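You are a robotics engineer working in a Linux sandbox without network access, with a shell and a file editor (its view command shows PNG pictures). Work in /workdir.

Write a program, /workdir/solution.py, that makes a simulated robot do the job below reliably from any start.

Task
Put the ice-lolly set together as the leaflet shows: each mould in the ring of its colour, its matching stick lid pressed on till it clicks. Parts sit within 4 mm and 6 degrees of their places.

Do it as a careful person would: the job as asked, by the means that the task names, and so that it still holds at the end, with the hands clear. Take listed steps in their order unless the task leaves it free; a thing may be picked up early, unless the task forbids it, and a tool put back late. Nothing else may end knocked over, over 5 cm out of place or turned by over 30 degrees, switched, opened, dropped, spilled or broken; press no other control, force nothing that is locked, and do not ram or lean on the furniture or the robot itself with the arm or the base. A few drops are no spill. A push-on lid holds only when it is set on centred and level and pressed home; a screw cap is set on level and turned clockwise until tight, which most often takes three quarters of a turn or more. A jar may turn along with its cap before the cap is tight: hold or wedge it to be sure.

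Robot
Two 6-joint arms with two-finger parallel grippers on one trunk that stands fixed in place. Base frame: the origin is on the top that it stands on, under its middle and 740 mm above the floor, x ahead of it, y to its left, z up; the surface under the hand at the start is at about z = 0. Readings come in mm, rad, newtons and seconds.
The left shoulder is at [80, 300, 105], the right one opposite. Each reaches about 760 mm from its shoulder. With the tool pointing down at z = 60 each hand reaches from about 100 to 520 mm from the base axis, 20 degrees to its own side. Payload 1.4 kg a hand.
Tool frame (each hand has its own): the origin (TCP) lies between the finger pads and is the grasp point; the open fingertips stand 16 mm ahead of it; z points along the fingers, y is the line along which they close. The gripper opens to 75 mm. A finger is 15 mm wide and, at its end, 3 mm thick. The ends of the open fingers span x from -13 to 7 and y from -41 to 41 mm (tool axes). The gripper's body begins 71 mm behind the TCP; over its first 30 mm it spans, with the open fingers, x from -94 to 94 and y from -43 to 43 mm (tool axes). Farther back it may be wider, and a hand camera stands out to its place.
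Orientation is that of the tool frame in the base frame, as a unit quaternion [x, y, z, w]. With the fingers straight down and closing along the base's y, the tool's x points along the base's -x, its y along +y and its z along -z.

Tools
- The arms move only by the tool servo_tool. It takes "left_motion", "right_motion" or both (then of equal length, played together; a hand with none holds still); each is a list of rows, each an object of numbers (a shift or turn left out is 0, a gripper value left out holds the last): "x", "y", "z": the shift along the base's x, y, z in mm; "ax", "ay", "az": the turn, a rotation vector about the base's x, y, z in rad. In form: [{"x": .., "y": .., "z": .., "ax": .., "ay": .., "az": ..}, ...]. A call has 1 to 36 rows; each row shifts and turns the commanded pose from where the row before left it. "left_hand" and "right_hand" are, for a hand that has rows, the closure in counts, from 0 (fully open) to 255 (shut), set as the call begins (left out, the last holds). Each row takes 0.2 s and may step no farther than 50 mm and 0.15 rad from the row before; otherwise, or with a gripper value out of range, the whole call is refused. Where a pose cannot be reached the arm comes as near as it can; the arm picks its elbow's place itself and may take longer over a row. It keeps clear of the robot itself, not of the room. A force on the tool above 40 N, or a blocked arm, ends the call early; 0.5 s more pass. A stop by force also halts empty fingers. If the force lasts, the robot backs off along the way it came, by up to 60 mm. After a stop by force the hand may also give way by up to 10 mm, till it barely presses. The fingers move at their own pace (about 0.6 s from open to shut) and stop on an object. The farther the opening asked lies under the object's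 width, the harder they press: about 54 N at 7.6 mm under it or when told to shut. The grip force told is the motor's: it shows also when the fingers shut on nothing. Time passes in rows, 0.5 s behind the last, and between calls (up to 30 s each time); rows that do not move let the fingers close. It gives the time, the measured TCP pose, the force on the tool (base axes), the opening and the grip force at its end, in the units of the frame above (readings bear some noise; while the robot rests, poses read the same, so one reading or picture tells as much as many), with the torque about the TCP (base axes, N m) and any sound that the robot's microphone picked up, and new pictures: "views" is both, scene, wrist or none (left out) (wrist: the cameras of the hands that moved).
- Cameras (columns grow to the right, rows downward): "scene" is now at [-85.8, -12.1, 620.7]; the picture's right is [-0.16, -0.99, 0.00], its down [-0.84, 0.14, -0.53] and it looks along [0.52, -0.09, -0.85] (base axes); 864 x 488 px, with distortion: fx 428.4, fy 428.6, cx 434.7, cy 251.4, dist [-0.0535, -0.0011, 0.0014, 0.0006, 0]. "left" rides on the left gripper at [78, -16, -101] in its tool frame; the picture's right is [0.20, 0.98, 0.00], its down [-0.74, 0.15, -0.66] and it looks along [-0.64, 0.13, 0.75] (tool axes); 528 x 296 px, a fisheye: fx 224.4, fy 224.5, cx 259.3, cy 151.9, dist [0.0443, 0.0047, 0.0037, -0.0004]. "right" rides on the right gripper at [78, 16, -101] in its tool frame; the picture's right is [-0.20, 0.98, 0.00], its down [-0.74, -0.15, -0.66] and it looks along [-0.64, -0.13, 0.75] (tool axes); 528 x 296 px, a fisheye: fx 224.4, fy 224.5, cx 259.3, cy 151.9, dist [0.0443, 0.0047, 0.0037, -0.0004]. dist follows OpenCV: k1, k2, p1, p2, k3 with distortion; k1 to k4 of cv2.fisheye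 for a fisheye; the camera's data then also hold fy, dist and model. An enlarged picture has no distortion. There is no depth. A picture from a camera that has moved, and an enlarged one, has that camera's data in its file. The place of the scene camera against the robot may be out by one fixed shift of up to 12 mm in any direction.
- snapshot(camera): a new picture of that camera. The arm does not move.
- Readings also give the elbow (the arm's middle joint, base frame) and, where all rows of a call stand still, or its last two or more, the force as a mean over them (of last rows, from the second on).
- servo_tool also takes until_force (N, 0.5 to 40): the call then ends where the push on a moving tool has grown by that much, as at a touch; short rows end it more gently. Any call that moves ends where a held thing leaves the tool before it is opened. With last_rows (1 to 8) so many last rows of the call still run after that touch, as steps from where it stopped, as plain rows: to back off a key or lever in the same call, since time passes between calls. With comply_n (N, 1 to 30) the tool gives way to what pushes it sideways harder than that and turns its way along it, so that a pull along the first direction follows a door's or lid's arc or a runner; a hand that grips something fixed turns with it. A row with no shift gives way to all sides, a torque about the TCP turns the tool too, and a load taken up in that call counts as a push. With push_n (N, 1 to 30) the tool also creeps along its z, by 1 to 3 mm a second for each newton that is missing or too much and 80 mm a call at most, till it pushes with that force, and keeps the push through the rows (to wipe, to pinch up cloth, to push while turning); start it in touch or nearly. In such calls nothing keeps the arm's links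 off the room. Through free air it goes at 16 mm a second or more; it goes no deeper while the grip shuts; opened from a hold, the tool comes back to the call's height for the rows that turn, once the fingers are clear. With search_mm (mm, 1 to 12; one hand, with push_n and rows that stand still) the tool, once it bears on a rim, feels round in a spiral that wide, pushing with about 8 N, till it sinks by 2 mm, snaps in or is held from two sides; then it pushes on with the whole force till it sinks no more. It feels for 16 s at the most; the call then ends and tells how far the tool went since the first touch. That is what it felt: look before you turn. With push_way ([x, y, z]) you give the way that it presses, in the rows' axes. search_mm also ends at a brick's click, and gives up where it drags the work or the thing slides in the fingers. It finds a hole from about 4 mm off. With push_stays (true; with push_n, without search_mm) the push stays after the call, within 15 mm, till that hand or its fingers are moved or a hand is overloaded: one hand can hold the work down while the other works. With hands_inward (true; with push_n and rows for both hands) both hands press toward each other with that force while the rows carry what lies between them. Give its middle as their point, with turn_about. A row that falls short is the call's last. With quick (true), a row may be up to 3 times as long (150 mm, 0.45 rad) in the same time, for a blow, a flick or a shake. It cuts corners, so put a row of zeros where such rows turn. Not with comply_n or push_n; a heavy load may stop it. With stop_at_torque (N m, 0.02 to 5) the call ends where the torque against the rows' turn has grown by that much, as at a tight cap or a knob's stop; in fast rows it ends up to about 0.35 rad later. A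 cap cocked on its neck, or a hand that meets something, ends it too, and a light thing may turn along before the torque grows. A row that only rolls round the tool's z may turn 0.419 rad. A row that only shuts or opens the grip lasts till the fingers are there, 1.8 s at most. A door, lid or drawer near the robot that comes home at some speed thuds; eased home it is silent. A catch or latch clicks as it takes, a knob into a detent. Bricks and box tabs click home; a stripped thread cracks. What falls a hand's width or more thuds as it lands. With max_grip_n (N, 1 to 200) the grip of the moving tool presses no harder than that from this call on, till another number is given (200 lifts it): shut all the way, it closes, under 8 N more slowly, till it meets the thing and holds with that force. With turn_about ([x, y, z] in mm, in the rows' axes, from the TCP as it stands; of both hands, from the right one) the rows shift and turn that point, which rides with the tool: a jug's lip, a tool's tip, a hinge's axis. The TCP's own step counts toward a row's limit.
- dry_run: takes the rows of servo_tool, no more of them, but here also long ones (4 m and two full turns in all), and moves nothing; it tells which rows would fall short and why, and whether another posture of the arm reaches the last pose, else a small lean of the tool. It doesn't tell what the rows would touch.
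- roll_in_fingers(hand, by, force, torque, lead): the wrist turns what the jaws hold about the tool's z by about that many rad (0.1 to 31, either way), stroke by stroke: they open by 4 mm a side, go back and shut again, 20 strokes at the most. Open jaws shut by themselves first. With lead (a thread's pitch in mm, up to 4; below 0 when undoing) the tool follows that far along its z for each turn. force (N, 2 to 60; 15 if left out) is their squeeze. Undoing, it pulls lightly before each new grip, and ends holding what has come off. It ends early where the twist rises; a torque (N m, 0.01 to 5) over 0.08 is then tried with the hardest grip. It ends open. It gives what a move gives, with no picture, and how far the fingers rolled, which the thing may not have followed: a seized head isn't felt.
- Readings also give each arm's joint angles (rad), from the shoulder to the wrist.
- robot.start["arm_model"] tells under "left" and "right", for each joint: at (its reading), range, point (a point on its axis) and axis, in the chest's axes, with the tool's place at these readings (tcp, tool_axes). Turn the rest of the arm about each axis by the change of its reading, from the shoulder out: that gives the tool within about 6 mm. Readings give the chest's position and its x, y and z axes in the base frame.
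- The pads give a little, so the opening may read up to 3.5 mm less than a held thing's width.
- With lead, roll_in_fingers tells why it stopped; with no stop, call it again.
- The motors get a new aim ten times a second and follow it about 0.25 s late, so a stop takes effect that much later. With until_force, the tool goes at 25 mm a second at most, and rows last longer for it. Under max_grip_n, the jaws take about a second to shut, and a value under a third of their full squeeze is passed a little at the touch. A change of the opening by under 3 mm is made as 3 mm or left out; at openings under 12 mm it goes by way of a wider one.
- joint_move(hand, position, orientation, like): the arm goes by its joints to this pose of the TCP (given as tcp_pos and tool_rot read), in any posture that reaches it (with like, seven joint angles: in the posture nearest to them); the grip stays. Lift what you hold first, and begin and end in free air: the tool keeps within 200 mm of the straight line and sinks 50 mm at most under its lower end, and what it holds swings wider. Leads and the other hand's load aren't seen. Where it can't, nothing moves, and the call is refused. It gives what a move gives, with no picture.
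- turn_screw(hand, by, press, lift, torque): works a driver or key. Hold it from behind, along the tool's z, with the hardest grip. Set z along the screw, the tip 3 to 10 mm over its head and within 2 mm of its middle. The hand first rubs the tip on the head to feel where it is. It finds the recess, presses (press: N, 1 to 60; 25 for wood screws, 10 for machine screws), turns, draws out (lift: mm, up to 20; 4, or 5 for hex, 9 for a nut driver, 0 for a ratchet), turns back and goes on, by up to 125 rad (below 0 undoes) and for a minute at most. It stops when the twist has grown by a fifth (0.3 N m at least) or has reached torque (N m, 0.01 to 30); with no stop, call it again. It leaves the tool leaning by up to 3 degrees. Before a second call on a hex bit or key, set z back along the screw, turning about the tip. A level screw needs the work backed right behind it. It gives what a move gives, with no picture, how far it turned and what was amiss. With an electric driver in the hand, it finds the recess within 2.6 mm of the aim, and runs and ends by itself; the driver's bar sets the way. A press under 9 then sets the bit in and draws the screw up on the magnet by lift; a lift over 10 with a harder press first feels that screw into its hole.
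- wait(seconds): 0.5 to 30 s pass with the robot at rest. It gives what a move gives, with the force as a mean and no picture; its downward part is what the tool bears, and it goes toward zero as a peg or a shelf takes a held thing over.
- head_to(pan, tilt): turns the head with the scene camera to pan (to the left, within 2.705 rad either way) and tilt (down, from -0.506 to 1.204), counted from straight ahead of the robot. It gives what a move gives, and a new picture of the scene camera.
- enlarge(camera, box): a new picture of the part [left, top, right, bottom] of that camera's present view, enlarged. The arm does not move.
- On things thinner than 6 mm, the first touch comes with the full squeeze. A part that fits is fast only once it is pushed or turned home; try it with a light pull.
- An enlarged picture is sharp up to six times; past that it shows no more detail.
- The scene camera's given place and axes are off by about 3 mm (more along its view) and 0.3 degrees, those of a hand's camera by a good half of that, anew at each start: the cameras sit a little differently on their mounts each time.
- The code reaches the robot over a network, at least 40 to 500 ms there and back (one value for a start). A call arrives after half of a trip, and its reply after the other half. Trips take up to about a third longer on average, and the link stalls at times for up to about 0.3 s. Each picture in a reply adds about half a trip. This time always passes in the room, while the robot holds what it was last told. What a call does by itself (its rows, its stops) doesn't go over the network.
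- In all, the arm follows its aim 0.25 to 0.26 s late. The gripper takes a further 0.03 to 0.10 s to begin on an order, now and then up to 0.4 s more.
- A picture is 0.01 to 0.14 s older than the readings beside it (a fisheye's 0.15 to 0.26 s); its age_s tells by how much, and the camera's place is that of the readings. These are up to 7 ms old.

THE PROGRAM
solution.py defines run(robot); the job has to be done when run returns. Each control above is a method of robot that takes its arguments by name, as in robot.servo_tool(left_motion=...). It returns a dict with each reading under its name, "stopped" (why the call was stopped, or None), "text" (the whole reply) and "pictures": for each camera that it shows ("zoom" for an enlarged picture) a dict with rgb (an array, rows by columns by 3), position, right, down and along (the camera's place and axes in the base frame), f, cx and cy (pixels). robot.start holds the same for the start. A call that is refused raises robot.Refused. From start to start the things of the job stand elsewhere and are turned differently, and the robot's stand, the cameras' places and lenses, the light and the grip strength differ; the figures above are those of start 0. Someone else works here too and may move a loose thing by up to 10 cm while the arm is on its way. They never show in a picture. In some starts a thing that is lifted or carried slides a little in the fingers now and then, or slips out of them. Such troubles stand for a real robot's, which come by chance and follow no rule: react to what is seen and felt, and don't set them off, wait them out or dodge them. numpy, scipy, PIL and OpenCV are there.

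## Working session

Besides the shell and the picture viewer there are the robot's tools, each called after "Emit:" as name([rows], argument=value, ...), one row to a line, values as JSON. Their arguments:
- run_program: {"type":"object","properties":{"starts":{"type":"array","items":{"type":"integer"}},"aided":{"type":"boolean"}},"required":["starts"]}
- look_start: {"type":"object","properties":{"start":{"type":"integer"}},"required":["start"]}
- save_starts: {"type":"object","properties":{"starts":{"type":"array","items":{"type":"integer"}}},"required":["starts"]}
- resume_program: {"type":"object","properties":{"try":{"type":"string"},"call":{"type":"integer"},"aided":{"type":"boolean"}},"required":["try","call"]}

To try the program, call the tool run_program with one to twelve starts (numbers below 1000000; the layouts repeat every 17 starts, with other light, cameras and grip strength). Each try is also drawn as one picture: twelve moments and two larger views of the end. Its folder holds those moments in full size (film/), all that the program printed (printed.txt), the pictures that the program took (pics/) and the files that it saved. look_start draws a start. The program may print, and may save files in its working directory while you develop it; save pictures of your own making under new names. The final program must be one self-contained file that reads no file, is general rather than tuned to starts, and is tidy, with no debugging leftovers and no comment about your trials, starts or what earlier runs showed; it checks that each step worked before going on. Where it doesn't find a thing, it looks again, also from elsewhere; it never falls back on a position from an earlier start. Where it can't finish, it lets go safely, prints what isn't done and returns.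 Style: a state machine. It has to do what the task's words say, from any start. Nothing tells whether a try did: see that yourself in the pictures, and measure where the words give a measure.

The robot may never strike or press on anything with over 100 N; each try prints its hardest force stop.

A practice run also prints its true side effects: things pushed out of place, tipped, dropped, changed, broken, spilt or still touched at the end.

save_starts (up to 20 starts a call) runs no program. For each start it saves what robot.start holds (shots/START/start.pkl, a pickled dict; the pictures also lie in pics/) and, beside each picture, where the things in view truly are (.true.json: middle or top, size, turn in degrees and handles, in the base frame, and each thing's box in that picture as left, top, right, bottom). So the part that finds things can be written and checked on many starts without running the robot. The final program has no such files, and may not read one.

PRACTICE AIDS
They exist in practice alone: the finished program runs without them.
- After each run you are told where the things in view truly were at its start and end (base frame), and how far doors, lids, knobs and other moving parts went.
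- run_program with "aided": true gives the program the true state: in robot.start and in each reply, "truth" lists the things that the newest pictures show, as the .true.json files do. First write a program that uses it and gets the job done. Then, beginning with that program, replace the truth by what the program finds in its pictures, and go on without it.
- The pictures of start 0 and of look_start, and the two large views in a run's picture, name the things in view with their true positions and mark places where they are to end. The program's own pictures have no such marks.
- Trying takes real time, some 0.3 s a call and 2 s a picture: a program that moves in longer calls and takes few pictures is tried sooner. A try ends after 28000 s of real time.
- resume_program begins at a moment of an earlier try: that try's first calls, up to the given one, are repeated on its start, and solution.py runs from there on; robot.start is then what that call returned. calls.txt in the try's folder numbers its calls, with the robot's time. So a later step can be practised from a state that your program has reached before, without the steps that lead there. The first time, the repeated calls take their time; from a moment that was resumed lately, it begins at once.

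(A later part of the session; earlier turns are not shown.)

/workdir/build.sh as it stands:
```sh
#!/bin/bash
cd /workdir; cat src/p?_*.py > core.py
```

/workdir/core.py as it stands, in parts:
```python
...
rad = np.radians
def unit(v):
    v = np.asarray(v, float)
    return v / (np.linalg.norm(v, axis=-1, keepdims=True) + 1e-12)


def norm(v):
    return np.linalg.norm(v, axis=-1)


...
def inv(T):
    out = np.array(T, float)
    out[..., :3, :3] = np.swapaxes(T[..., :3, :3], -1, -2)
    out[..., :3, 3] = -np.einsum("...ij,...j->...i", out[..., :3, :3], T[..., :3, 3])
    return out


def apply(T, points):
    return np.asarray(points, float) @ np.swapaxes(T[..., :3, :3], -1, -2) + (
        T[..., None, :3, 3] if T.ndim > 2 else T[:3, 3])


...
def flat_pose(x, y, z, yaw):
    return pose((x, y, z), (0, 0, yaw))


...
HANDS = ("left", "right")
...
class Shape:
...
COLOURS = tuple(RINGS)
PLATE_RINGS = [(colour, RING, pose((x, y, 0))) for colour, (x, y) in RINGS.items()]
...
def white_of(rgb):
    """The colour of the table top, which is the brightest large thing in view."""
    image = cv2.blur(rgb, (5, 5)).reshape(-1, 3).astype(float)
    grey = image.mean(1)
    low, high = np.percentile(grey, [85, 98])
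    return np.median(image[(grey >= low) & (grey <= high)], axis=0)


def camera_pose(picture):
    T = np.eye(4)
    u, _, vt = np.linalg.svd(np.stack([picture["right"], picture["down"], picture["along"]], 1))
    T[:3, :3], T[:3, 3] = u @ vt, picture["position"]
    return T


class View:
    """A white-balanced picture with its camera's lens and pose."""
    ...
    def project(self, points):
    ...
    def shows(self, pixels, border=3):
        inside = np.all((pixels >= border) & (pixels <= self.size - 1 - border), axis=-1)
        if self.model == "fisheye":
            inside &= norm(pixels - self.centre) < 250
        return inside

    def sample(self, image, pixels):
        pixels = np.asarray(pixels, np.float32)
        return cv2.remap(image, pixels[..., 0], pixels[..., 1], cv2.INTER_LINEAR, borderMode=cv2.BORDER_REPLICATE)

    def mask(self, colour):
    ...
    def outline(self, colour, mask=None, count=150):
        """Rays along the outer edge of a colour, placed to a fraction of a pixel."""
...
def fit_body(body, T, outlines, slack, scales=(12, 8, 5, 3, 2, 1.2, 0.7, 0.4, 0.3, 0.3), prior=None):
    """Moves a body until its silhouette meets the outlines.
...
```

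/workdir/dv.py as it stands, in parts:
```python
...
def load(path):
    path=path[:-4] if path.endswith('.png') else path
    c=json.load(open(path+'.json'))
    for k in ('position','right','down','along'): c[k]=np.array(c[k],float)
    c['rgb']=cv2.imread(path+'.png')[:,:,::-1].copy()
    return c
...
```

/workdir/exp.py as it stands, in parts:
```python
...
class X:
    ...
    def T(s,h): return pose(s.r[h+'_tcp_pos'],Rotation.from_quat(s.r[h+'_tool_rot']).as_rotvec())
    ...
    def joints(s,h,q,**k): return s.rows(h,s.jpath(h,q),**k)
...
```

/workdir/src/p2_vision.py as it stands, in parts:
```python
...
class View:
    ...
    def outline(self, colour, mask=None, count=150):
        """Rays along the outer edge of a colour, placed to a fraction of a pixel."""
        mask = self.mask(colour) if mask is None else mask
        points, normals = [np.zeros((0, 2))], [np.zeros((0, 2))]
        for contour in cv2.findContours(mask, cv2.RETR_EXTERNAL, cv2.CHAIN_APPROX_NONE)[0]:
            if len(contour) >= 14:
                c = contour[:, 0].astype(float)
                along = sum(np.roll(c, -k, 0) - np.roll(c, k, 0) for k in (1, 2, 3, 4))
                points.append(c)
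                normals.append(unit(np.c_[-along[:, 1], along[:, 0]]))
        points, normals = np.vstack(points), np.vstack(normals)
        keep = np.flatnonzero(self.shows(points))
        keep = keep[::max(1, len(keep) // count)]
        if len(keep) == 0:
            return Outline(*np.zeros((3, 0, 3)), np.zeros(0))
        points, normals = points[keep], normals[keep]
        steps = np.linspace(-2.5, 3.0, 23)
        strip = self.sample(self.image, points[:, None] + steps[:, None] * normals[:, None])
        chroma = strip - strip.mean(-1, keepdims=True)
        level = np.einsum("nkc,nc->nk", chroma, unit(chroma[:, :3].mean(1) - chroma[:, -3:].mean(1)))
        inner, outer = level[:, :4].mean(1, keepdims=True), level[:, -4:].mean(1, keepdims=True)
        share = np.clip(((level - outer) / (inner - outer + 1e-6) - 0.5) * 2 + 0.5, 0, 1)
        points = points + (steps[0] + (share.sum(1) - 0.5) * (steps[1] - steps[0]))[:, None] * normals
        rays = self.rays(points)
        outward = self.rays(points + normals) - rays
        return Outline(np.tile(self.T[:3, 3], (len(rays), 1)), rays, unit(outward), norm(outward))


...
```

```bash
cd /workdir; ls . src runs
cat > cal3.py <<'EOF'
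from exp import *
from dv import overlay, truth
import core
# intrinsics check: refit plate with changed principal point / focal / edge bias
S,log=pickle.load(open('runs/005_start0/log.pkl','rb'))
out=pickle.load(open('cal1.pkl','rb'))[(0,'right')]
def test(dc=(0,0),df=1,grow=0):
    tot=[];zs=[]
    for (h,r,cmd),l in list(zip(log,out))[:24:2]:
        p=dict(r['pictures'][h]); p['cx']+=dc[0]; p['cy']+=dc[1]; p['f']*=df; p['fy']*=df
        v=View(p,white_of(S['pictures'][h]['rgb']),camera_pose(p))
        P=flat_pose(246,-367,14,rad(-111)); R=Shape([(0,27+grow)]); B=[(c,R,inv(l[4])@P@m) for c,s,m in PLATE_RINGS]
        o={c:v.outline(c) for c in COLOURS}
        F=fit_body(B,l[3].T,o,[30,30,30,.1,.1,.1],scales=(2,1.2,.7,.5,.5,.5,.5))
        g=F.gap/F.noise; tot.append(np.mean(np.minimum(g**2,4)[np.abs(g)<5])); zs.append(norm(F.T[:3,3]-v.T[:3,3]))
    return np.round(np.mean(tot),3),np.round(np.mean(zs),2)
print('base',test())
for dc in ((.5,.5),(2,0),(-2,0),(0,2),(0,-2)): print(dc,test(dc))
for df in (.98,.99,1.01,1.02): print(df,test(df=df))
for g in (-.6,-.3,.3,.6): print('grow',g,test(grow=g))
EOF
python3 cal3.py
```

```text
.:
__pycache__
build.sh
cal1.pkl
cal1.py
cal2.py
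core.py
dv.py
exp.py
mont.py
pics
runs
shots
solution.py
src
start0
v

runs:
002_start0
003_start0
005_start0
005_start17
005_start34

src:
p1_geometry.py
p2_vision.py
base (np.float64(1.589), np.float64(299.96))
(0.5, 0.5) (np.float64(1.598), np.float64(300.02))
(2, 0) (np.float64(1.633), np.float64(299.9))
(-2, 0) (np.float64(1.609), np.float64(300.13))
(0, 2) (np.float64(1.611), np.float64(300.37))
(0, -2) (np.float64(1.592), np.float64(299.64))
0.98 (np.float64(1.653), np.float64(294.5))
0.99 (np.float64(1.622), np.float64(297.25))
1.01 (np.float64(1.608), np.float64(302.75))
1.02 (np.float64(1.611), np.float64(305.54))
grow -0.6 (np.float64(0.563), np.float64(298.15))
grow -0.3 (np.float64(1.146), np.float64(299.05))
grow 0.3 (np.float64(1.817), np.float64(300.82))
grow 0.6 (np.float64(1.972), np.float64(301.65))
```

```bash
cd /workdir; cat > cal3.py <<'EOF'
from exp import *
import core
S,log=pickle.load(open('runs/005_start0/log.pkl','rb'))
out=pickle.load(open('cal1.pkl','rb'))[(0,'right')]
steps=np.arange(-3,4.1,.5)
P=flat_pose(246,-367,14,rad(-111))
for ci,(c,s,m) in enumerate(PLATE_RINGS):
  acc=[]
  for (h,r,cmd),l in list(zip(log,out))[:24]:
    p=r['pictures'][h]; v=View(p,white_of(S['pictures'][h]['rgb']),camera_pose(p))
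    R=Shape([(0,26.4)]); B=[(cc,R,inv(l[4])@P@mm) for cc,s,mm in PLATE_RINGS]
    F=fit_body(B,l[3].T,{cc:v.outline(cc) for cc in COLOURS},[30,30,30,.1,.1,.1],scales=(2,1.2,.7,.5,.5,.5,.5))
    T=F.T@B[ci][2]; a=np.linspace(0,6.28,40); u=np.c_[np.cos(a),np.sin(a),0*a]
    e=v.project(apply(T,27*u)); i=v.project(apply(T,19*u)); n=unit(e-i)
    ok=v.shows(e,8)&(norm(e-i)>6.5)&(v.sample(v.mask(c),((e+i)/2)[None])[0]>0)
    if ok.any(): acc+=list(v.sample(v.image,e[ok][:,None]+steps[:,None]*n[ok][:,None]))
  A=np.median(acc,0); ch=A-A.mean(1,keepdims=True); lv=ch@unit(ch[0]-ch[-1])
  L=A**2.2; cl=L-L.mean(1,keepdims=True); ll=cl@unit(cl[0]-cl[-1])
  f=lambda x:((x-x[-1])/(x[0]-x[-1])).round(2)
  print(c,len(acc),'\n chroma',f(lv),'\n luma  ',f(A.mean(1)),'\n linlum',f(L.mean(1)),'\n linchr',f(ll))
print(steps)
EOF
python3 cal3.py
```

```text
yellow 115 
 chroma [1.   0.96 0.88 0.79 0.66 0.52 0.37 0.25 0.16 0.09 0.04 0.01 0.   0.   0.  ] 
 luma   [ 1.    0.98  0.93  0.85  0.71  0.54  0.37  0.21  0.1   0.02 -0.01 -0.03 -0.02 -0.01 -0.  ] 
 linlum [ 1.    1.    0.99  0.95  0.85  0.69  0.51  0.29  0.15  0.03 -0.02 -0.04 -0.03 -0.01 -0.  ] 
 linchr [ 1.    0.98  0.94  0.89  0.81  0.7   0.56  0.41  0.27  0.17  0.08  0.03  0.   -0.    0.  ]
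orange 111 
 chroma [ 1.    0.97  0.9   0.8   0.66  0.52  0.39  0.28  0.18  0.1   0.01  0.01  0.   -0.02  0.  ] 
 luma   [ 1.    0.99  0.95  0.85  0.7   0.49  0.27  0.08 -0.07 -0.15 -0.14 -0.07 -0.06 -0.03 -0.  ] 
 linlum [ 1.    1.01  0.99  0.94  0.82  0.62  0.35  0.1  -0.13 -0.26 -0.23 -0.11 -0.1  -0.04 -0.  ] 
 linchr [ 1.    0.97  0.93  0.86  0.78  0.68  0.57  0.46  0.31  0.18  0.03  0.02  0.01 -0.03  0.  ]
red 11 
 chroma [ 1.    0.94  0.88  0.76  0.63  0.49  0.36  0.23  0.13  0.06  0.02 -0.   -0.01 -0.    0.  ] 
 luma   [ 1.    0.99  0.96  0.86  0.72  0.53  0.36  0.18  0.07  0.01 -0.02 -0.02 -0.02 -0.01 -0.  ] 
 linlum [ 1.    1.01  1.    0.95  0.86  0.69  0.51  0.27  0.1   0.01 -0.04 -0.04 -0.03 -0.01 -0.  ] 
 linchr [ 1.    0.93  0.88  0.86  0.84  0.8   0.68  0.51  0.33  0.17  0.06 -0.01 -0.03 -0.    0.  ]
purple 270 
 chroma [1.   0.97 0.9  0.81 0.73 0.58 0.47 0.33 0.23 0.16 0.08 0.04 0.02 0.02 0.  ] 
 luma   [ 1.    1.01  1.    0.94  0.84  0.66  0.45  0.23  0.07 -0.04 -0.07 -0.07 -0.05 -0.02 -0.  ] 
 linlum [ 1.    1.01  1.    0.97  0.9   0.75  0.55  0.3   0.1  -0.05 -0.1  -0.1  -0.07 -0.03 -0.  ] 
 linchr [1.   0.97 0.91 0.86 0.85 0.77 0.72 0.57 0.43 0.31 0.15 0.07 0.03 0.05 0.  ]
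blue 325 
 chroma [ 1.    0.96  0.88  0.79  0.68  0.55  0.42  0.3   0.19  0.12  0.07  0.04  0.01 -0.    0.  ] 
 luma   [ 1.    1.01  1.    0.92  0.79  0.59  0.37  0.18  0.03 -0.05 -0.08 -0.07 -0.05 -0.03 -0.  ] 
 linlum [ 1.    1.01  1.02  0.97  0.88  0.71  0.48  0.25  0.05 -0.07 -0.12 -0.11 -0.08 -0.04 -0.  ] 
 linchr [ 1.    0.96  0.89  0.86  0.81  0.74  0.63  0.48  0.33  0.21  0.12  0.06  0.   -0.01  0.  ]
green 114 
 chroma [1.   0.96 0.89 0.77 0.66 0.52 0.39 0.28 0.18 0.11 0.07 0.05 0.03 0.02 0.  ] 
 luma   [ 1.    0.99  0.96  0.9   0.77  0.6   0.4   0.2   0.08 -0.   -0.03 -0.04 -0.04 -0.03 -0.  ] 
 linlum [ 1.    1.    0.99  0.95  0.86  0.72  0.52  0.28  0.11 -0.01 -0.05 -0.06 -0.05 -0.04 -0.  ] 
 linchr [1.   0.96 0.92 0.85 0.81 0.73 0.63 0.5  0.33 0.19 0.12 0.07 0.03 0.02 0.  ]
[-3.  -2.5 -2.  -1.5 -1.  -0.5  0.   0.5  1.   1.5  2.   2.5  3.   3.5  4. ]
```

```bash
cd /workdir; python3 - <<'EOF'
import re
s=open('src/p2_vision.py').read()
s=s.replace("""        chroma = strip - strip.mean(-1, keepdims=True)
""","""        light = strip ** 2
        chroma = light - 0.5 * light.mean(-1, keepdims=True)
""")
open('src/p2_vision.py','w').write(s)
EOF
./build.sh; python3 cal1.py >/dev/null; sed -i "s/for name,feat in (.*/for name,feat in (('off',[]),('+tau',[TAU])):/" cal2.py; python3 cal2.py
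```

```text
0 r off cost 160 [0.4  0.71 0.59] [0.39 0.42 0.21] | off [ 1.8  0.  -0.1 -2.2  1.5 -2.2] cam [-1.  -0.2 -4.3] []
0 r +tau cost 146 [0.39 0.57 0.58] [0.35 0.38 0.19] | off [ 1.7 -0.2 -0.8 -1.8  1.5 -2.2] cam [-0.9 -1.  -3.2] [0.   0.09 0.09 0.1  0.82 1.72]
0 l off cost 218 [1.09 0.79 0.95] [0.37 0.23 0.33] | off [ 0.4  0.1 -0.3 -2.1  2.2  5.3] cam [ 0.1 -0.8 -3.2] []
0 l +tau cost 208 [0.96 0.89 0.73] [0.32 0.3  0.32] | off [ 0.3 -0.3  0.1 -2.5  2.2  5.2] cam [ 0.   0.5 -4.4] [-0.    0.05  0.03  0.06 -0.48 -0.66]
17 r off cost 159 [0.39 0.49 0.51] [0.38 0.29 0.16] | off [ 1.8 -0.   0.  -2.3  1.5 -2.3] cam [-2.2 -0.5 -3.1] []
17 r +tau cost 144 [0.28 0.58 0.57] [0.47 0.32 0.17] | off [ 1.7 -0.2  0.  -2.3  1.4 -2.4] cam [-2.1 -0.6 -2.9] [-0.    0.12 -0.    0.18  0.25  3.27]
17 l off cost 228 [0.92 1.07 1.13] [0.49 0.37 0.28] | off [ 0.5  0.1 -0.4 -2.   2.2  5.3] cam [-0.5  0.2 -4.8] []
17 l +tau cost 225 [0.99 1.1  0.88] [0.48 0.32 0.28] | off [ 0.5 -0.1  0.7 -2.4  2.2  5.3] cam [-0.6  1.4 -6.1] [-0.    0.02 -0.12 -0.04 -0.38 -0.05]
34 r off cost 167 [0.49 0.59 0.63] [0.55 0.29 0.15] | off [ 1.8 -0.1  0.1 -2.3  1.5 -2.3] cam [-1.5  2.1 -2.4] []
34 r +tau cost 152 [0.42 0.57 0.66] [0.5  0.3  0.13] | off [ 1.7 -0.2 -0.1 -2.2  1.4 -2.4] cam [-1.4  1.6 -1.9] [-0.    0.12  0.02  0.18  0.33  5.08]
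34 l off cost 215 [1.14 0.79 0.8 ] [0.52 0.33 0.2 ] | off [ 0.6  0.2 -0.5 -2.   2.2  5.3] cam [-0.7 -0.1 -1.8] []
34 l +tau cost 207 [1.25 0.83 0.64] [0.54 0.32 0.18] | off [ 0.5 -0.2  0.7 -2.4  2.2  5.2] cam [-0.7  1.3 -2.9] [-0.    0.05 -0.11  0.04 -0.18 -1.27]
[ 0.    2.13  5.18  0.54 -0.    0.  ] [0.   1.62 0.19 0.17 0.15 0.01]
```

```bash
cd /workdir; cat >> src/p2_vision.py <<'EOF'


def stitch(tiles):
    """Joins enlarged pictures of one camera pose into one large pinhole picture."""
    f = float(np.median([tile["f"] for tile in tiles]))
    corners = np.array([(np.array(corner) - (t["cx"], t["cy"])) * f / t["f"]
                        for t in tiles for corner in ((0, 0), t["rgb"].shape[1::-1])])
    centre = -corners.min(0)
    size = tuple(int(n) for n in corners.max(0) + centre)
    rgb = np.zeros(size[::-1] + (3,), np.uint8)
    for tile in tiles:
        scale = f / tile["f"]
        offset = centre - 0.5 - scale * (np.array([tile["cx"], tile["cy"]]) - 0.5)
        M = np.array([[scale, 0, offset[0]], [0, scale, offset[1]]])
        cv2.warpAffine(tile["rgb"], M, size, rgb, cv2.INTER_LINEAR, cv2.BORDER_TRANSPARENT)
    return dict(tiles[0], rgb=rgb, f=f, cx=centre[0], cy=centre[1])
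EOF
./build.sh
cat > solution.py <<'EOF'
import sys; sys.path.insert(0,'/workdir')
from exp import *
def run(robot):
    x=X(robot)
    for h in HANDS:
        m=1 if h=='left' else -1
        q=x.q(h); q1=q.copy(); q1[1]-=0.15; q1[2]-=0.15;q1[3]=1.4
        x.joints(h,q1)
        x.joints(h,np.array([q[0],-0.3,1.6,1.4,0,0]))
        x.joints(h,np.array([m*2.4,-0.3,1.6,1.4,0,0]))
        x.joints(h,np.array([m*2.4,0.15,1.35,1.45,0,0]))
    r=robot.head_to(pan=-0.12,tilt=0.97); p=r['pictures']['scene']; H,W=p['rgb'].shape[:2]
    tiles=[robot.enlarge(camera='scene',box=[int(i*(W-304)/2),int(j*(H-171)/2),int(i*(W-304)/2)+304,int(j*(H-171)/2)+171])['pictures']['zoom'] for j in range(3) for i in range(3)]
    pickle.dump((robot.start,r,stitch(tiles)),open('survey.pkl','wb'))
EOF
```

```text
(no output)
```

Emit:
run_program(starts=[0,1,2,3,4,5,6,7,8,9,10,11])

```text
start 0: the program ran to its end; ended at 21 s after 18 calls; force stops 0; side effects: none; picture: runs/006_start0/film.png
truly, at the start (base frame, mm): steel lolly stand middle [353.0, -59.0, 34.0], turned 92.0 degrees; white rack plate middle [246.0, -367.0, 25.0], turned -111.0 degrees; green lolly mould middle [490.0, 233.0, 51.0], turned -99.0 degrees; purple lolly mould middle [415.0, 225.0, 51.0], turned -90.0 degrees; orange lolly mould middle [503.0, 124.0, 51.0], turned 50.0 degrees; yellow lolly mould middle [131.0, 140.0, 19.0], turned 90.0 degrees; red lolly mould middle [245.0, 219.0, 51.0], turned 163.0 degrees; blue lolly mould middle [498.0, 307.0, 51.0], turned -89.0 degrees; blue stick lid middle [526.0, -132.0, 24.0], turned -152.0 degrees; yellow stick lid middle [555.0, -363.0, 24.0], turned -26.0 degrees; red stick lid middle [441.0, -552.0, 24.0], turned -120.0 degrees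; orange stick lid middle [414.0, -301.0, 56.0], turned -85.0 degrees; green stick lid middle [421.0, -381.0, 56.0], turned -85.0 degrees; purple stick lid middle [429.0, -460.0, 56.0], turned -85.0 degrees; left mould board middle [375.0, 225.0, 22.0], turned -90.0 degrees; small teal t-shirt middle [369.0, 449.0, 43.0], its own corners (two of the hem, then the upper outer ends) [[363.0, 514.0, 5.0], [372.0, 456.0, 5.0], [263.0, 413.0, 5.0], [444.0, 502.0, 5.0]], the middle of its top edge [347.0, 403.0, 12.0], 16% lying open
truly, at the end (base frame, mm): steel lolly stand middle [353.0, -59.0, 34.0], turned 92.0 degrees; white rack plate middle [246.0, -367.0, 25.0], turned -111.0 degrees; green lolly mould middle [490.0, 233.0, 51.0], turned -99.0 degrees; purple lolly mould middle [415.0, 225.0, 51.0], turned -90.0 degrees; orange lolly mould middle [503.0, 124.0, 51.0], turned 50.0 degrees; yellow lolly mould middle [131.0, 140.0, 19.0], turned 90.0 degrees; red lolly mould middle [245.0, 219.0, 51.0], turned 163.0 degrees; blue lolly mould middle [498.0, 307.0, 51.0], turned -89.0 degrees; blue stick lid middle [526.0, -132.0, 24.0], turned -152.0 degrees; yellow stick lid middle [555.0, -363.0, 24.0], turned -26.0 degrees; red stick lid middle [441.0, -552.0, 24.0], turned -120.0 degrees; orange stick lid middle [414.0, -301.0, 56.0], turned -85.0 degrees; green stick lid middle [421.0, -381.0, 56.0], turned -85.0 degrees; purple stick lid middle [429.0, -460.0, 56.0], turned -85.0 degrees

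start 1: the program ran to its end; ended at 22 s after 18 calls; force stops 0; side effects: none; picture: runs/006_start1/film.png
truly, at the start (base frame, mm): steel lolly stand middle [345.0, -80.0, 34.0], turned -90.0 degrees; white rack plate middle [214.0, -420.0, 25.0], turned 96.0 degrees; green lolly mould middle [313.0, 87.0, 51.0], turned -12.0 degrees; purple lolly mould middle [415.0, 225.0, 51.0], turned -90.0 degrees; orange lolly mould middle [415.0, 145.0, 51.0], turned -90.0 degrees; yellow lolly mould middle [266.0, 187.0, 51.0], turned 157.0 degrees; red lolly mould middle [330.0, 225.0, 51.0], turned -90.0 degrees; blue lolly mould middle [497.0, 242.0, 51.0], turned 142.0 degrees; blue stick lid middle [524.0, -21.0, 24.0], turned 42.0 degrees; yellow stick lid middle [560.0, -406.0, 24.0], turned -38.0 degrees; red stick lid middle [497.0, -465.0, 56.0], turned -90.0 degrees; orange stick lid middle [550.0, -159.0, 24.0], turned -52.0 degrees; green stick lid middle [423.0, -470.0, 30.0], turned 162.0 degrees; purple stick lid middle [553.0, -535.0, 24.0], turned -2.0 degrees; left mould board middle [375.0, 225.0, 22.0], turned -90.0 degrees; small teal t-shirt middle [369.0, 449.0, 43.0], its own corners (two of the hem, then the upper outer ends) [[363.0, 514.0, 5.0], [372.0, 456.0, 5.0], [263.0, 413.0, 5.0], [444.0, 502.0, 5.0]], the middle of its top edge [347.0, 403.0, 12.0], 16% lying open
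truly, at the end (base frame, mm): steel lolly stand middle [345.0, -80.0, 34.0], turned -90.0 degrees; white rack plate middle [214.0, -420.0, 25.0], turned 96.0 degrees; green lolly mould middle [313.0, 87.0, 51.0], turned -12.0 degrees; purple lolly mould middle [415.0, 225.0, 51.0], turned -90.0 degrees; orange lolly mould middle [415.0, 145.0, 51.0], turned -90.0 degrees; yellow lolly mould middle [266.0, 187.0, 51.0], turned 157.0 degrees; red lolly mould middle [330.0, 225.0, 51.0], turned -90.0 degrees; blue lolly mould middle [497.0, 242.0, 51.0], turned 142.0 degrees; blue stick lid middle [524.0, -21.0, 24.0], turned 42.0 degrees; yellow stick lid middle [560.0, -406.0, 24.0], turned -38.0 degrees; red stick lid middle [497.0, -465.0, 56.0], turned -90.0 degrees; orange stick lid middle [550.0, -159.0, 24.0], turned -52.0 degrees; green stick lid middle [423.0, -470.0, 30.0], turned 162.0 degrees; purple stick lid middle [553.0, -535.0, 24.0], turned -2.0 degrees

start 2: the program ran to its end; ended at 19 s after 18 calls; force stops 0; side effects: none; picture: runs/006_start2/film.png
truly, at the start (base frame, mm): steel lolly stand middle [299.0, -79.0, 34.0], turned 76.0 degrees; white rack plate middle [255.0, -432.0, 25.0], turned 83.0 degrees; green lolly mould middle [528.0, 210.0, 51.0], turned -115.0 degrees; purple lolly mould middle [415.0, 225.0, 51.0], turned -90.0 degrees; orange lolly mould middle [511.0, 135.0, 51.0], turned -95.0 degrees; yellow lolly mould middle [266.0, 303.0, 51.0], turned 177.0 degrees; red lolly mould middle [245.0, 218.0, 51.0], turned 81.0 degrees; blue lolly mould middle [330.0, 145.0, 51.0], turned -90.0 degrees; blue stick lid middle [554.0, -152.0, 17.0], turned -128.0 degrees; yellow stick lid middle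 [494.0, -377.0, 56.0], turned -90.0 degrees; red stick lid middle [552.0, -438.0, 24.0], turned -24.0 degrees; orange stick lid middle [488.0, -110.0, 24.0], turned -173.0 degrees; green stick lid middle [419.0, -378.0, 56.0], turned -90.0 degrees; purple stick lid middle [467.0, -536.0, 24.0], turned -24.0 degrees; left mould board middle [375.0, 225.0, 22.0], turned -90.0 degrees; small teal t-shirt middle [369.0, 449.0, 43.0], its own corners (two of the hem, then the upper outer ends) [[363.0, 514.0, 5.0], [372.0, 456.0, 5.0], [263.0, 413.0, 5.0], [444.0, 502.0, 5.0]], the middle of its top edge [347.0, 403.0, 12.0], 16% lying open
truly, at the end (base frame, mm): steel lolly stand middle [299.0, -79.0, 34.0], turned 76.0 degrees; white rack plate middle [255.0, -432.0, 25.0], turned 83.0 degrees; green lolly mould middle [528.0, 210.0, 51.0], turned -115.0 degrees; purple lolly mould middle [415.0, 225.0, 51.0], turned -90.0 degrees; orange lolly mould middle [511.0, 135.0, 51.0], turned -95.0 degrees; yellow lolly mould middle [266.0, 303.0, 51.0], turned 177.0 degrees; red lolly mould middle [245.0, 218.0, 51.0], turned 81.0 degrees; blue lolly mould middle [330.0, 145.0, 51.0], turned -90.0 degrees; blue stick lid middle [554.0, -152.0, 17.0], turned -128.0 degrees; yellow stick lid middle [494.0, -377.0, 56.0], turned -90.0 degrees; red stick lid middle [552.0, -438.0, 24.0], turned -24.0 degrees; orange stick lid middle [488.0, -110.0, 24.0], turned -173.0 degrees; green stick lid middle [419.0, -378.0, 56.0], turned -90.0 degrees; purple stick lid middle [467.0, -536.0, 24.0], turned -24.0 degrees

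start 3: the program ran to its end; ended at 22 s after 18 calls; force stops 0; side effects: none; picture: runs/006_start3/film.png
truly, at the start (base frame, mm): steel lolly stand middle [351.0, -1.0, 34.0], turned 169.0 degrees; white rack plate middle [204.0, -303.0, 25.0], turned -90.0 degrees; green lolly mould middle [451.0, 339.0, 51.0], turned -43.0 degrees; purple lolly mould middle [456.0, 230.0, 51.0], turned 78.0 degrees; orange lolly mould middle [419.0, 161.0, 51.0], turned -140.0 degrees; yellow lolly mould middle [189.0, 376.0, 51.0], turned 124.0 degrees; red lolly mould middle [175.0, 234.0, 51.0], turned -69.0 degrees; blue lolly mould middle [280.0, 195.0, 51.0], turned -90.0 degrees; blue stick lid middle [445.0, -156.0, 24.0], turned 114.0 degrees; yellow stick lid middle [573.0, -418.0, 24.0], turned -109.0 degrees; red stick lid middle [404.0, -399.0, 56.0], turned -100.0 degrees; orange stick lid middle [357.0, -229.0, 56.0], turned -100.0 degrees; green stick lid middle [343.0, -308.0, 56.0], turned -100.0 degrees; purple stick lid middle [330.0, -386.0, 56.0], turned -100.0 degrees; right mould board middle [297.0, -300.0, 32.0], turned -100.0 degrees; left mould board middle [325.0, 275.0, 22.0], turned -90.0 degrees
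truly, at the end (base frame, mm): steel lolly stand middle [351.0, -1.0, 34.0], turned 169.0 degrees; white rack plate middle [204.0, -303.0, 25.0], turned -90.0 degrees; green lolly mould middle [451.0, 339.0, 51.0], turned -43.0 degrees; purple lolly mould middle [456.0, 230.0, 51.0], turned 78.0 degrees; orange lolly mould middle [419.0, 161.0, 51.0], turned -140.0 degrees; yellow lolly mould middle [189.0, 376.0, 51.0], turned 124.0 degrees; red lolly mould middle [175.0, 234.0, 51.0], turned -69.0 degrees; blue lolly mould middle [280.0, 195.0, 51.0], turned -90.0 degrees; blue stick lid middle [445.0, -156.0, 24.0], turned 114.0 degrees; yellow stick lid middle [573.0, -418.0, 24.0], turned -109.0 degrees; red stick lid middle [404.0, -399.0, 56.0], turned -100.0 degrees; orange stick lid middle [357.0, -229.0, 56.0], turned -100.0 degrees; green stick lid middle [343.0, -308.0, 56.0], turned -100.0 degrees; purple stick lid middle [330.0, -386.0, 56.0], turned -100.0 degrees

start 4: the program ran to its end; ended at 20 s after 18 calls; force stops 0; side effects: none; picture: runs/006_start4/film.png
truly, at the start (base frame, mm): steel lolly stand middle [376.0, -162.0, 34.0], turned -145.0 degrees; white rack plate middle [249.0, -478.0, 25.0], turned 110.0 degrees; green lolly mould middle [415.0, 205.0, 51.0], turned -90.0 degrees; purple lolly mould middle [488.0, 108.0, 51.0], turned -165.0 degrees; orange lolly mould middle [415.0, 45.0, 51.0], turned -90.0 degrees; yellow lolly mould middle [330.0, 205.0, 51.0], turned -90.0 degrees; red lolly mould middle [244.0, 202.0, 51.0], turned -163.0 degrees; blue lolly mould middle [495.0, 181.0, 51.0], turned 52.0 degrees; blue stick lid middle [545.0, -233.0, 24.0], turned -82.0 degrees; yellow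 stick lid middle [580.0, -459.0, 17.0], turned 73.0 degrees; red stick lid middle [497.0, -565.0, 56.0], turned -90.0 degrees; orange stick lid middle [422.0, -405.0, 56.0], turned -90.0 degrees; green stick lid middle [422.0, -485.0, 56.0], turned -90.0 degrees; purple stick lid middle [422.0, -565.0, 56.0], turned -90.0 degrees; small teal t-shirt middle [366.0, 349.0, 42.0], its own corners (two of the hem, then the upper outer ends) [[363.0, 414.0, 5.0], [372.0, 356.0, 5.0], [263.0, 313.0, 5.0], [444.0, 402.0, 5.0]], the middle of its top edge [346.0, 303.0, 12.0], 17% lying open; washing basket middle [355.0, 355.0, 45.0], turned 180.0 degrees
truly, at the end (base frame, mm): steel lolly stand middle [376.0, -162.0, 34.0], turned -145.0 degrees; white rack plate middle [249.0, -478.0, 25.0], turned 110.0 degrees; green lolly mould middle [415.0, 205.0, 51.0], turned -90.0 degrees; purple lolly mould middle [488.0, 108.0, 51.0], turned -165.0 degrees; orange lolly mould middle [415.0, 45.0, 51.0], turned -90.0 degrees; yellow lolly mould middle [330.0, 205.0, 51.0], turned -90.0 degrees; red lolly mould middle [244.0, 202.0, 51.0], turned -163.0 degrees; blue lolly mould middle [495.0, 181.0, 51.0], turned 52.0 degrees; blue stick lid middle [545.0, -233.0, 24.0], turned -82.0 degrees; yellow stick lid middle [580.0, -459.0, 17.0], turned 73.0 degrees; red stick lid middle [497.0, -565.0, 56.0], turned -90.0 degrees; orange stick lid middle [422.0, -405.0, 56.0], turned -90.0 degrees; green stick lid middle [422.0, -485.0, 56.0], turned -90.0 degrees; purple stick lid middle [422.0, -565.0, 56.0], turned -90.0 degrees

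start 5: the program ran to its end; ended at 20 s after 18 calls; force stops 0; side effects: none; picture: runs/006_start5/film.png
truly, at the start (base frame, mm): steel lolly stand middle [373.0, -196.0, 34.0], turned 173.0 degrees; white rack plate middle [242.0, -512.0, 25.0], turned 167.0 degrees; green lolly mould middle [415.0, 205.0, 51.0], turned -90.0 degrees; purple lolly mould middle [415.0, 125.0, 51.0], turned -90.0 degrees; orange lolly mould middle [428.0, -88.0, 23.0], turned -16.0 degrees; yellow lolly mould middle [238.0, 176.0, 51.0], turned -16.0 degrees; red lolly mould middle [206.0, 91.0, 43.0], turned 131.0 degrees; blue lolly mould middle [481.0, 103.0, 51.0], turned -148.0 degrees; blue stick lid middle [497.0, -405.0, 56.0], turned -90.0 degrees; yellow stick lid middle [497.0, -485.0, 56.0], turned -90.0 degrees; red stick lid middle [545.0, -653.0, 24.0], turned -96.0 degrees; orange stick lid middle [514.0, -221.0, 17.0], turned -157.0 degrees; green stick lid middle [422.0, -485.0, 56.0], turned -90.0 degrees; purple stick lid middle [414.0, -651.0, 24.0], turned -130.0 degrees; small teal t-shirt middle [369.0, 349.0, 42.0], its own corners (two of the hem, then the upper outer ends) [[363.0, 414.0, 5.0], [372.0, 356.0, 5.0], [263.0, 313.0, 5.0], [444.0, 402.0, 5.0]], the middle of its top edge [347.0, 303.0, 12.0], 17% lying open; washing basket middle [355.0, 355.0, 45.0], turned 180.0 degrees
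truly, at the end (base frame, mm): steel lolly stand middle [373.0, -196.0, 34.0], turned 173.0 degrees; white rack plate middle [242.0, -512.0, 25.0], turned 167.0 degrees; green lolly mould middle [415.0, 205.0, 51.0], turned -90.0 degrees; purple lolly mould middle [415.0, 125.0, 51.0], turned -90.0 degrees; orange lolly mould middle [428.0, -88.0, 23.0], turned -16.0 degrees; yellow lolly mould middle [238.0, 176.0, 51.0], turned -16.0 degrees; red lolly mould middle [206.0, 91.0, 43.0], turned 131.0 degrees; blue lolly mould middle [481.0, 103.0, 51.0], turned -148.0 degrees; blue stick lid middle [497.0, -405.0, 56.0], turned -90.0 degrees; yellow stick lid middle [497.0, -485.0, 56.0], turned -90.0 degrees; red stick lid middle [545.0, -653.0, 24.0], turned -96.0 degrees; orange stick lid middle [514.0, -221.0, 17.0], turned -157.0 degrees; green stick lid middle [422.0, -485.0, 56.0], turned -90.0 degrees; purple stick lid middle [414.0, -651.0, 24.0], turned -130.0 degrees

start 6: the program ran to its end; ended at 23 s after 18 calls; force stops 0; side effects: none; picture: runs/006_start6/film.png
truly, at the start (base frame, mm): steel lolly stand middle [329.0, 45.0, 34.0], turned -26.0 degrees; white rack plate middle [269.0, -388.0, 25.0], turned -80.0 degrees; green lolly mould middle [483.0, 336.0, 51.0], turned -59.0 degrees; purple lolly mould middle [415.0, 325.0, 51.0], turned -90.0 degrees; orange lolly mould middle [515.0, 208.0, 51.0], turned 155.0 degrees; yellow lolly mould middle [257.0, 266.0, 51.0], turned 123.0 degrees; red lolly mould middle [265.0, 419.0, 51.0], turned -145.0 degrees; blue lolly mould middle [330.0, 245.0, 51.0], turned -90.0 degrees; blue stick lid middle [555.0, -106.0, 24.0], turned 81.0 degrees; yellow stick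 lid middle [482.0, -294.0, 56.0], turned -91.0 degrees; red stick lid middle [414.0, -521.0, 24.0], turned 132.0 degrees; orange stick lid middle [517.0, 31.0, 24.0], turned 2.0 degrees; green stick lid middle [407.0, -293.0, 56.0], turned -91.0 degrees; purple stick lid middle [404.0, -487.0, 24.0], turned -109.0 degrees; right mould board middle [360.0, -292.0, 32.0], turned -91.0 degrees; left mould board middle [375.0, 325.0, 22.0], turned -90.0 degrees
truly, at the end (base frame, mm): steel lolly stand middle [329.0, 45.0, 34.0], turned -26.0 degrees; white rack plate middle [269.0, -388.0, 25.0], turned -80.0 degrees; green lolly mould middle [483.0, 336.0, 51.0], turned -59.0 degrees; purple lolly mould middle [415.0, 325.0, 51.0], turned -90.0 degrees; orange lolly mould middle [515.0, 208.0, 51.0], turned 155.0 degrees; yellow lolly mould middle [257.0, 266.0, 51.0], turned 123.0 degrees; red lolly mould middle [265.0, 419.0, 51.0], turned -145.0 degrees; blue lolly mould middle [330.0, 245.0, 51.0], turned -90.0 degrees; blue stick lid middle [555.0, -106.0, 24.0], turned 81.0 degrees; yellow stick lid middle [482.0, -294.0, 56.0], turned -91.0 degrees; red stick lid middle [414.0, -521.0, 24.0], turned 132.0 degrees; orange stick lid middle [517.0, 31.0, 24.0], turned 2.0 degrees; green stick lid middle [407.0, -293.0, 56.0], turned -91.0 degrees; purple stick lid middle [404.0, -487.0, 24.0], turned -109.0 degrees

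start 7: the program ran to its end; ended at 19 s after 18 calls; force stops 0; side effects: none; picture: runs/006_start7/film.png
truly, at the start (base frame, mm): steel lolly stand middle [295.0, 58.0, 34.0], turned -11.0 degrees; white rack plate middle [278.0, -221.0, 25.0], turned -174.0 degrees; green lolly mould middle [497.0, 408.0, 51.0], turned -141.0 degrees; purple lolly mould middle [485.0, 296.0, 51.0], turned -28.0 degrees; orange lolly mould middle [504.0, 50.0, 43.0], turned 59.0 degrees; yellow lolly mould middle [240.0, 381.0, 51.0], turned 180.0 degrees; red lolly mould middle [246.0, 281.0, 51.0], turned -113.0 degrees; blue lolly mould middle [330.0, 245.0, 51.0], turned -90.0 degrees; blue stick lid middle [463.0, -30.0, 24.0], turned -107.0 degrees; yellow stick lid middle [476.0, -446.0, 24.0], turned -8.0 degrees; red stick lid middle [318.0, -420.0, 32.0], turned -128.0 degrees; orange stick lid middle [439.0, -208.0, 56.0], turned -89.0 degrees; green stick lid middle [440.0, -288.0, 56.0], turned -89.0 degrees; purple stick lid middle [606.0, -534.0, 24.0], turned 64.0 degrees; left mould board middle [375.0, 325.0, 22.0], turned -90.0 degrees; right mould board middle [393.0, -288.0, 32.0], turned -89.0 degrees
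truly, at the end (base frame, mm): steel lolly stand middle [295.0, 58.0, 34.0], turned -11.0 degrees; white rack plate middle [278.0, -221.0, 25.0], turned -174.0 degrees; green lolly mould middle [497.0, 408.0, 51.0], turned -141.0 degrees; purple lolly mould middle [485.0, 296.0, 51.0], turned -28.0 degrees; orange lolly mould middle [504.0, 50.0, 43.0], turned 59.0 degrees; yellow lolly mould middle [240.0, 381.0, 51.0], turned 180.0 degrees; red lolly mould middle [246.0, 281.0, 51.0], turned -113.0 degrees; blue lolly mould middle [330.0, 245.0, 51.0], turned -90.0 degrees; blue stick lid middle [463.0, -30.0, 24.0], turned -107.0 degrees; yellow stick lid middle [476.0, -446.0, 24.0], turned -8.0 degrees; red stick lid middle [318.0, -420.0, 32.0], turned -128.0 degrees; orange stick lid middle [439.0, -208.0, 56.0], turned -89.0 degrees; green stick lid middle [440.0, -288.0, 56.0], turned -89.0 degrees; purple stick lid middle [606.0, -534.0, 24.0], turned 64.0 degrees

start 8: the program ran to its end; ended at 25 s after 18 calls; force stops 0; side effects: none; picture: runs/006_start8/film.png
truly, at the start (base frame, mm): steel lolly stand middle [361.0, 7.0, 34.0], turned 179.0 degrees; white rack plate middle [265.0, -237.0, 25.0], turned -93.0 degrees; green lolly mould middle [415.0, 405.0, 51.0], turned -90.0 degrees; purple lolly mould middle [511.0, 402.0, 51.0], turned 68.0 degrees; orange lolly mould middle [395.0, 186.0, 51.0], turned -150.0 degrees; yellow lolly mould middle [330.0, 405.0, 51.0], turned -90.0 degrees; red lolly mould middle [258.0, 380.0, 51.0], turned 118.0 degrees; blue lolly mould middle [619.0, 269.0, 18.0], turned -100.0 degrees; blue stick lid middle [543.0, -129.0, 24.0], turned -30.0 degrees; yellow stick lid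 middle [497.0, -285.0, 56.0], turned -90.0 degrees; red stick lid middle [376.0, -439.0, 24.0], turned -102.0 degrees; orange stick lid middle [450.0, -129.0, 24.0], turned 52.0 degrees; green stick lid middle [494.0, -485.0, 24.0], turned -83.0 degrees; purple stick lid middle [422.0, -365.0, 56.0], turned -90.0 degrees; left mould board middle [375.0, 325.0, 22.0], turned -90.0 degrees; right mould board middle [375.0, -285.0, 32.0], turned -90.0 degrees
truly, at the end (base frame, mm): steel lolly stand middle [361.0, 7.0, 34.0], turned 179.0 degrees; white rack plate middle [265.0, -237.0, 25.0], turned -93.0 degrees; green lolly mould middle [415.0, 405.0, 51.0], turned -90.0 degrees; purple lolly mould middle [511.0, 402.0, 51.0], turned 68.0 degrees; orange lolly mould middle [395.0, 186.0, 51.0], turned -150.0 degrees; yellow lolly mould middle [330.0, 405.0, 51.0], turned -90.0 degrees; red lolly mould middle [258.0, 380.0, 51.0], turned 118.0 degrees; blue lolly mould middle [619.0, 269.0, 18.0], turned -100.0 degrees; blue stick lid middle [543.0, -129.0, 24.0], turned -30.0 degrees; yellow stick lid middle [497.0, -285.0, 56.0], turned -90.0 degrees; red stick lid middle [376.0, -439.0, 24.0], turned -102.0 degrees; orange stick lid middle [450.0, -129.0, 24.0], turned 52.0 degrees; green stick lid middle [494.0, -485.0, 24.0], turned -83.0 degrees; purple stick lid middle [422.0, -365.0, 56.0], turned -90.0 degrees

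start 9: the program ran to its end; ended at 19 s after 18 calls; force stops 0; side effects: none; picture: runs/006_start9/film.png
truly, at the start (base frame, mm): steel lolly stand middle [303.0, -173.0, 34.0], turned -151.0 degrees; white rack plate middle [226.0, -482.0, 25.0], turned -87.0 degrees; green lolly mould middle [447.0, 206.0, 51.0], turned 13.0 degrees; purple lolly mould middle [499.0, 131.0, 51.0], turned 0.0 degrees; orange lolly mould middle [483.0, 19.0, 51.0], turned 164.0 degrees; yellow lolly mould middle [217.0, 218.0, 51.0], turned 111.0 degrees; red lolly mould middle [209.0, 74.0, 51.0], turned -18.0 degrees; blue lolly mould middle [301.0, 40.0, 51.0], turned -90.0 degrees; blue stick lid middle [471.0, -386.0, 56.0], turned -79.0 degrees; yellow stick lid middle [517.0, -624.0, 23.0], turned 0.0 degrees; red stick lid middle [501.0, -543.0, 56.0], turned -79.0 degrees; orange stick lid middle [352.0, -418.0, 32.0], turned -98.0 degrees; green stick lid middle [412.0, -478.0, 56.0], turned -79.0 degrees; purple stick lid middle [324.0, -690.0, 24.0], turned -30.0 degrees; small teal t-shirt middle [369.0, 349.0, 42.0], its own corners (two of the hem, then the upper outer ends) [[363.0, 414.0, 5.0], [372.0, 356.0, 5.0], [263.0, 313.0, 5.0], [444.0, 402.0, 5.0]], the middle of its top edge [347.0, 303.0, 12.0], 17% lying open; washing basket middle [355.0, 355.0, 45.0], turned 180.0 degrees
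truly, at the end (base frame, mm): steel lolly stand middle [303.0, -173.0, 34.0], turned -151.0 degrees; white rack plate middle [226.0, -482.0, 25.0], turned -87.0 degrees; green lolly mould middle [447.0, 206.0, 51.0], turned 13.0 degrees; purple lolly mould middle [499.0, 131.0, 51.0], turned 0.0 degrees; orange lolly mould middle [483.0, 19.0, 51.0], turned 164.0 degrees; yellow lolly mould middle [217.0, 218.0, 51.0], turned 111.0 degrees; red lolly mould middle [209.0, 74.0, 51.0], turned -18.0 degrees; blue lolly mould middle [301.0, 40.0, 51.0], turned -90.0 degrees; blue stick lid middle [471.0, -386.0, 56.0], turned -79.0 degrees; yellow stick lid middle [517.0, -624.0, 23.0], turned 0.0 degrees; red stick lid middle [501.0, -543.0, 56.0], turned -79.0 degrees; orange stick lid middle [352.0, -418.0, 32.0], turned -98.0 degrees; green stick lid middle [412.0, -478.0, 56.0], turned -79.0 degrees; purple stick lid middle [324.0, -690.0, 24.0], turned -30.0 degrees

start 10: the program ran to its end; ended at 23 s after 18 calls; force stops 0; side effects: none; picture: runs/006_start10/film.png
truly, at the start (base frame, mm): steel lolly stand middle [381.0, -77.0, 34.0], turned -90.0 degrees; white rack plate middle [293.0, -456.0, 25.0], turned 95.0 degrees; green lolly mould middle [510.0, 287.0, 51.0], turned 130.0 degrees; purple lolly mould middle [418.0, 208.0, 51.0], turned -91.0 degrees; orange lolly mould middle [517.0, 84.0, 51.0], turned 88.0 degrees; yellow lolly mould middle [228.0, 231.0, 51.0], turned 62.0 degrees; red lolly mould middle [202.0, 157.0, 43.0], turned -93.0 degrees; blue lolly mould middle [625.0, 216.0, 18.0], turned -100.0 degrees; blue stick lid middle [484.0, -303.0, 56.0], turned -82.0 degrees; yellow stick lid middle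 [496.0, -382.0, 56.0], turned -82.0 degrees; red stick lid middle [491.0, -595.0, 24.0], turned -5.0 degrees; orange stick lid middle [413.0, -217.0, 24.0], turned 75.0 degrees; green stick lid middle [421.0, -393.0, 56.0], turned -82.0 degrees; purple stick lid middle [507.0, -635.0, 24.0], turned 158.0 degrees; left mould board middle [378.0, 209.0, 22.0], turned -91.0 degrees; small teal t-shirt middle [369.0, 449.0, 43.0], its own corners (two of the hem, then the upper outer ends) [[363.0, 514.0, 5.0], [372.0, 456.0, 5.0], [263.0, 413.0, 5.0], [444.0, 502.0, 5.0]], the middle of its top edge [347.0, 403.0, 12.0], 16% lying open
truly, at the end (base frame, mm): steel lolly stand middle [381.0, -77.0, 34.0], turned -90.0 degrees; white rack plate middle [293.0, -456.0, 25.0], turned 95.0 degrees; green lolly mould middle [510.0, 287.0, 51.0], turned 130.0 degrees; purple lolly mould middle [418.0, 208.0, 51.0], turned -91.0 degrees; orange lolly mould middle [517.0, 84.0, 51.0], turned 88.0 degrees; yellow lolly mould middle [228.0, 231.0, 51.0], turned 62.0 degrees; red lolly mould middle [202.0, 157.0, 43.0], turned -93.0 degrees; blue lolly mould middle [625.0, 216.0, 18.0], turned -100.0 degrees; blue stick lid middle [484.0, -303.0, 56.0], turned -82.0 degrees; yellow stick lid middle [496.0, -382.0, 56.0], turned -82.0 degrees; red stick lid middle [491.0, -595.0, 24.0], turned -5.0 degrees; orange stick lid middle [413.0, -217.0, 24.0], turned 75.0 degrees; green stick lid middle [421.0, -393.0, 56.0], turned -82.0 degrees; purple stick lid middle [507.0, -635.0, 24.0], turned 158.0 degrees

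start 11: the program ran to its end; ended at 20 s after 18 calls; force stops 0; side effects: none; picture: runs/006_start11/film.png
truly, at the start (base frame, mm): steel lolly stand middle [242.0, -74.0, 34.0], turned -75.0 degrees; white rack plate middle [244.0, -461.0, 25.0], turned 92.0 degrees; green lolly mould middle [473.0, 265.0, 51.0], turned 66.0 degrees; purple lolly mould middle [462.0, 153.0, 51.0], turned 137.0 degrees; orange lolly mould middle [383.0, 18.0, 19.0], turned 158.0 degrees; yellow lolly mould middle [173.0, 278.0, 51.0], turned 92.0 degrees; red lolly mould middle [178.0, 201.0, 51.0], turned 129.0 degrees; blue lolly mould middle [280.0, 145.0, 51.0], turned -90.0 degrees; blue stick lid middle [458.0, -150.0, 24.0], turned 158.0 degrees; yellow stick lid middle [499.0, -639.0, 24.0], turned -79.0 degrees; red stick lid middle [443.0, -446.0, 56.0], turned -90.0 degrees; orange stick lid middle [321.0, -273.0, 32.0], turned -21.0 degrees; green stick lid middle [367.0, -366.0, 56.0], turned -90.0 degrees; purple stick lid middle [368.0, -446.0, 56.0], turned -90.0 degrees; left mould board middle [325.0, 225.0, 22.0], turned -90.0 degrees; small teal t-shirt middle [319.0, 449.0, 43.0], its own corners (two of the hem, then the upper outer ends) [[313.0, 514.0, 5.0], [322.0, 456.0, 5.0], [213.0, 413.0, 5.0], [394.0, 502.0, 5.0]], the middle of its top edge [297.0, 403.0, 12.0], 16% lying open
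truly, at the end (base frame, mm): steel lolly stand middle [242.0, -74.0, 34.0], turned -75.0 degrees; white rack plate middle [244.0, -461.0, 25.0], turned 92.0 degrees; green lolly mould middle [473.0, 265.0, 51.0], turned 66.0 degrees; purple lolly mould middle [462.0, 153.0, 51.0], turned 137.0 degrees; orange lolly mould middle [383.0, 18.0, 19.0], turned 158.0 degrees; yellow lolly mould middle [173.0, 278.0, 51.0], turned 92.0 degrees; red lolly mould middle [178.0, 201.0, 51.0], turned 129.0 degrees; blue lolly mould middle [280.0, 145.0, 51.0], turned -90.0 degrees; blue stick lid middle [458.0, -150.0, 24.0], turned 158.0 degrees; yellow stick lid middle [499.0, -639.0, 24.0], turned -79.0 degrees; red stick lid middle [443.0, -446.0, 56.0], turned -90.0 degrees; orange stick lid middle [321.0, -273.0, 32.0], turned -21.0 degrees; green stick lid middle [367.0, -366.0, 56.0], turned -90.0 degrees; purple stick lid middle [368.0, -446.0, 56.0], turned -90.0 degrees
```

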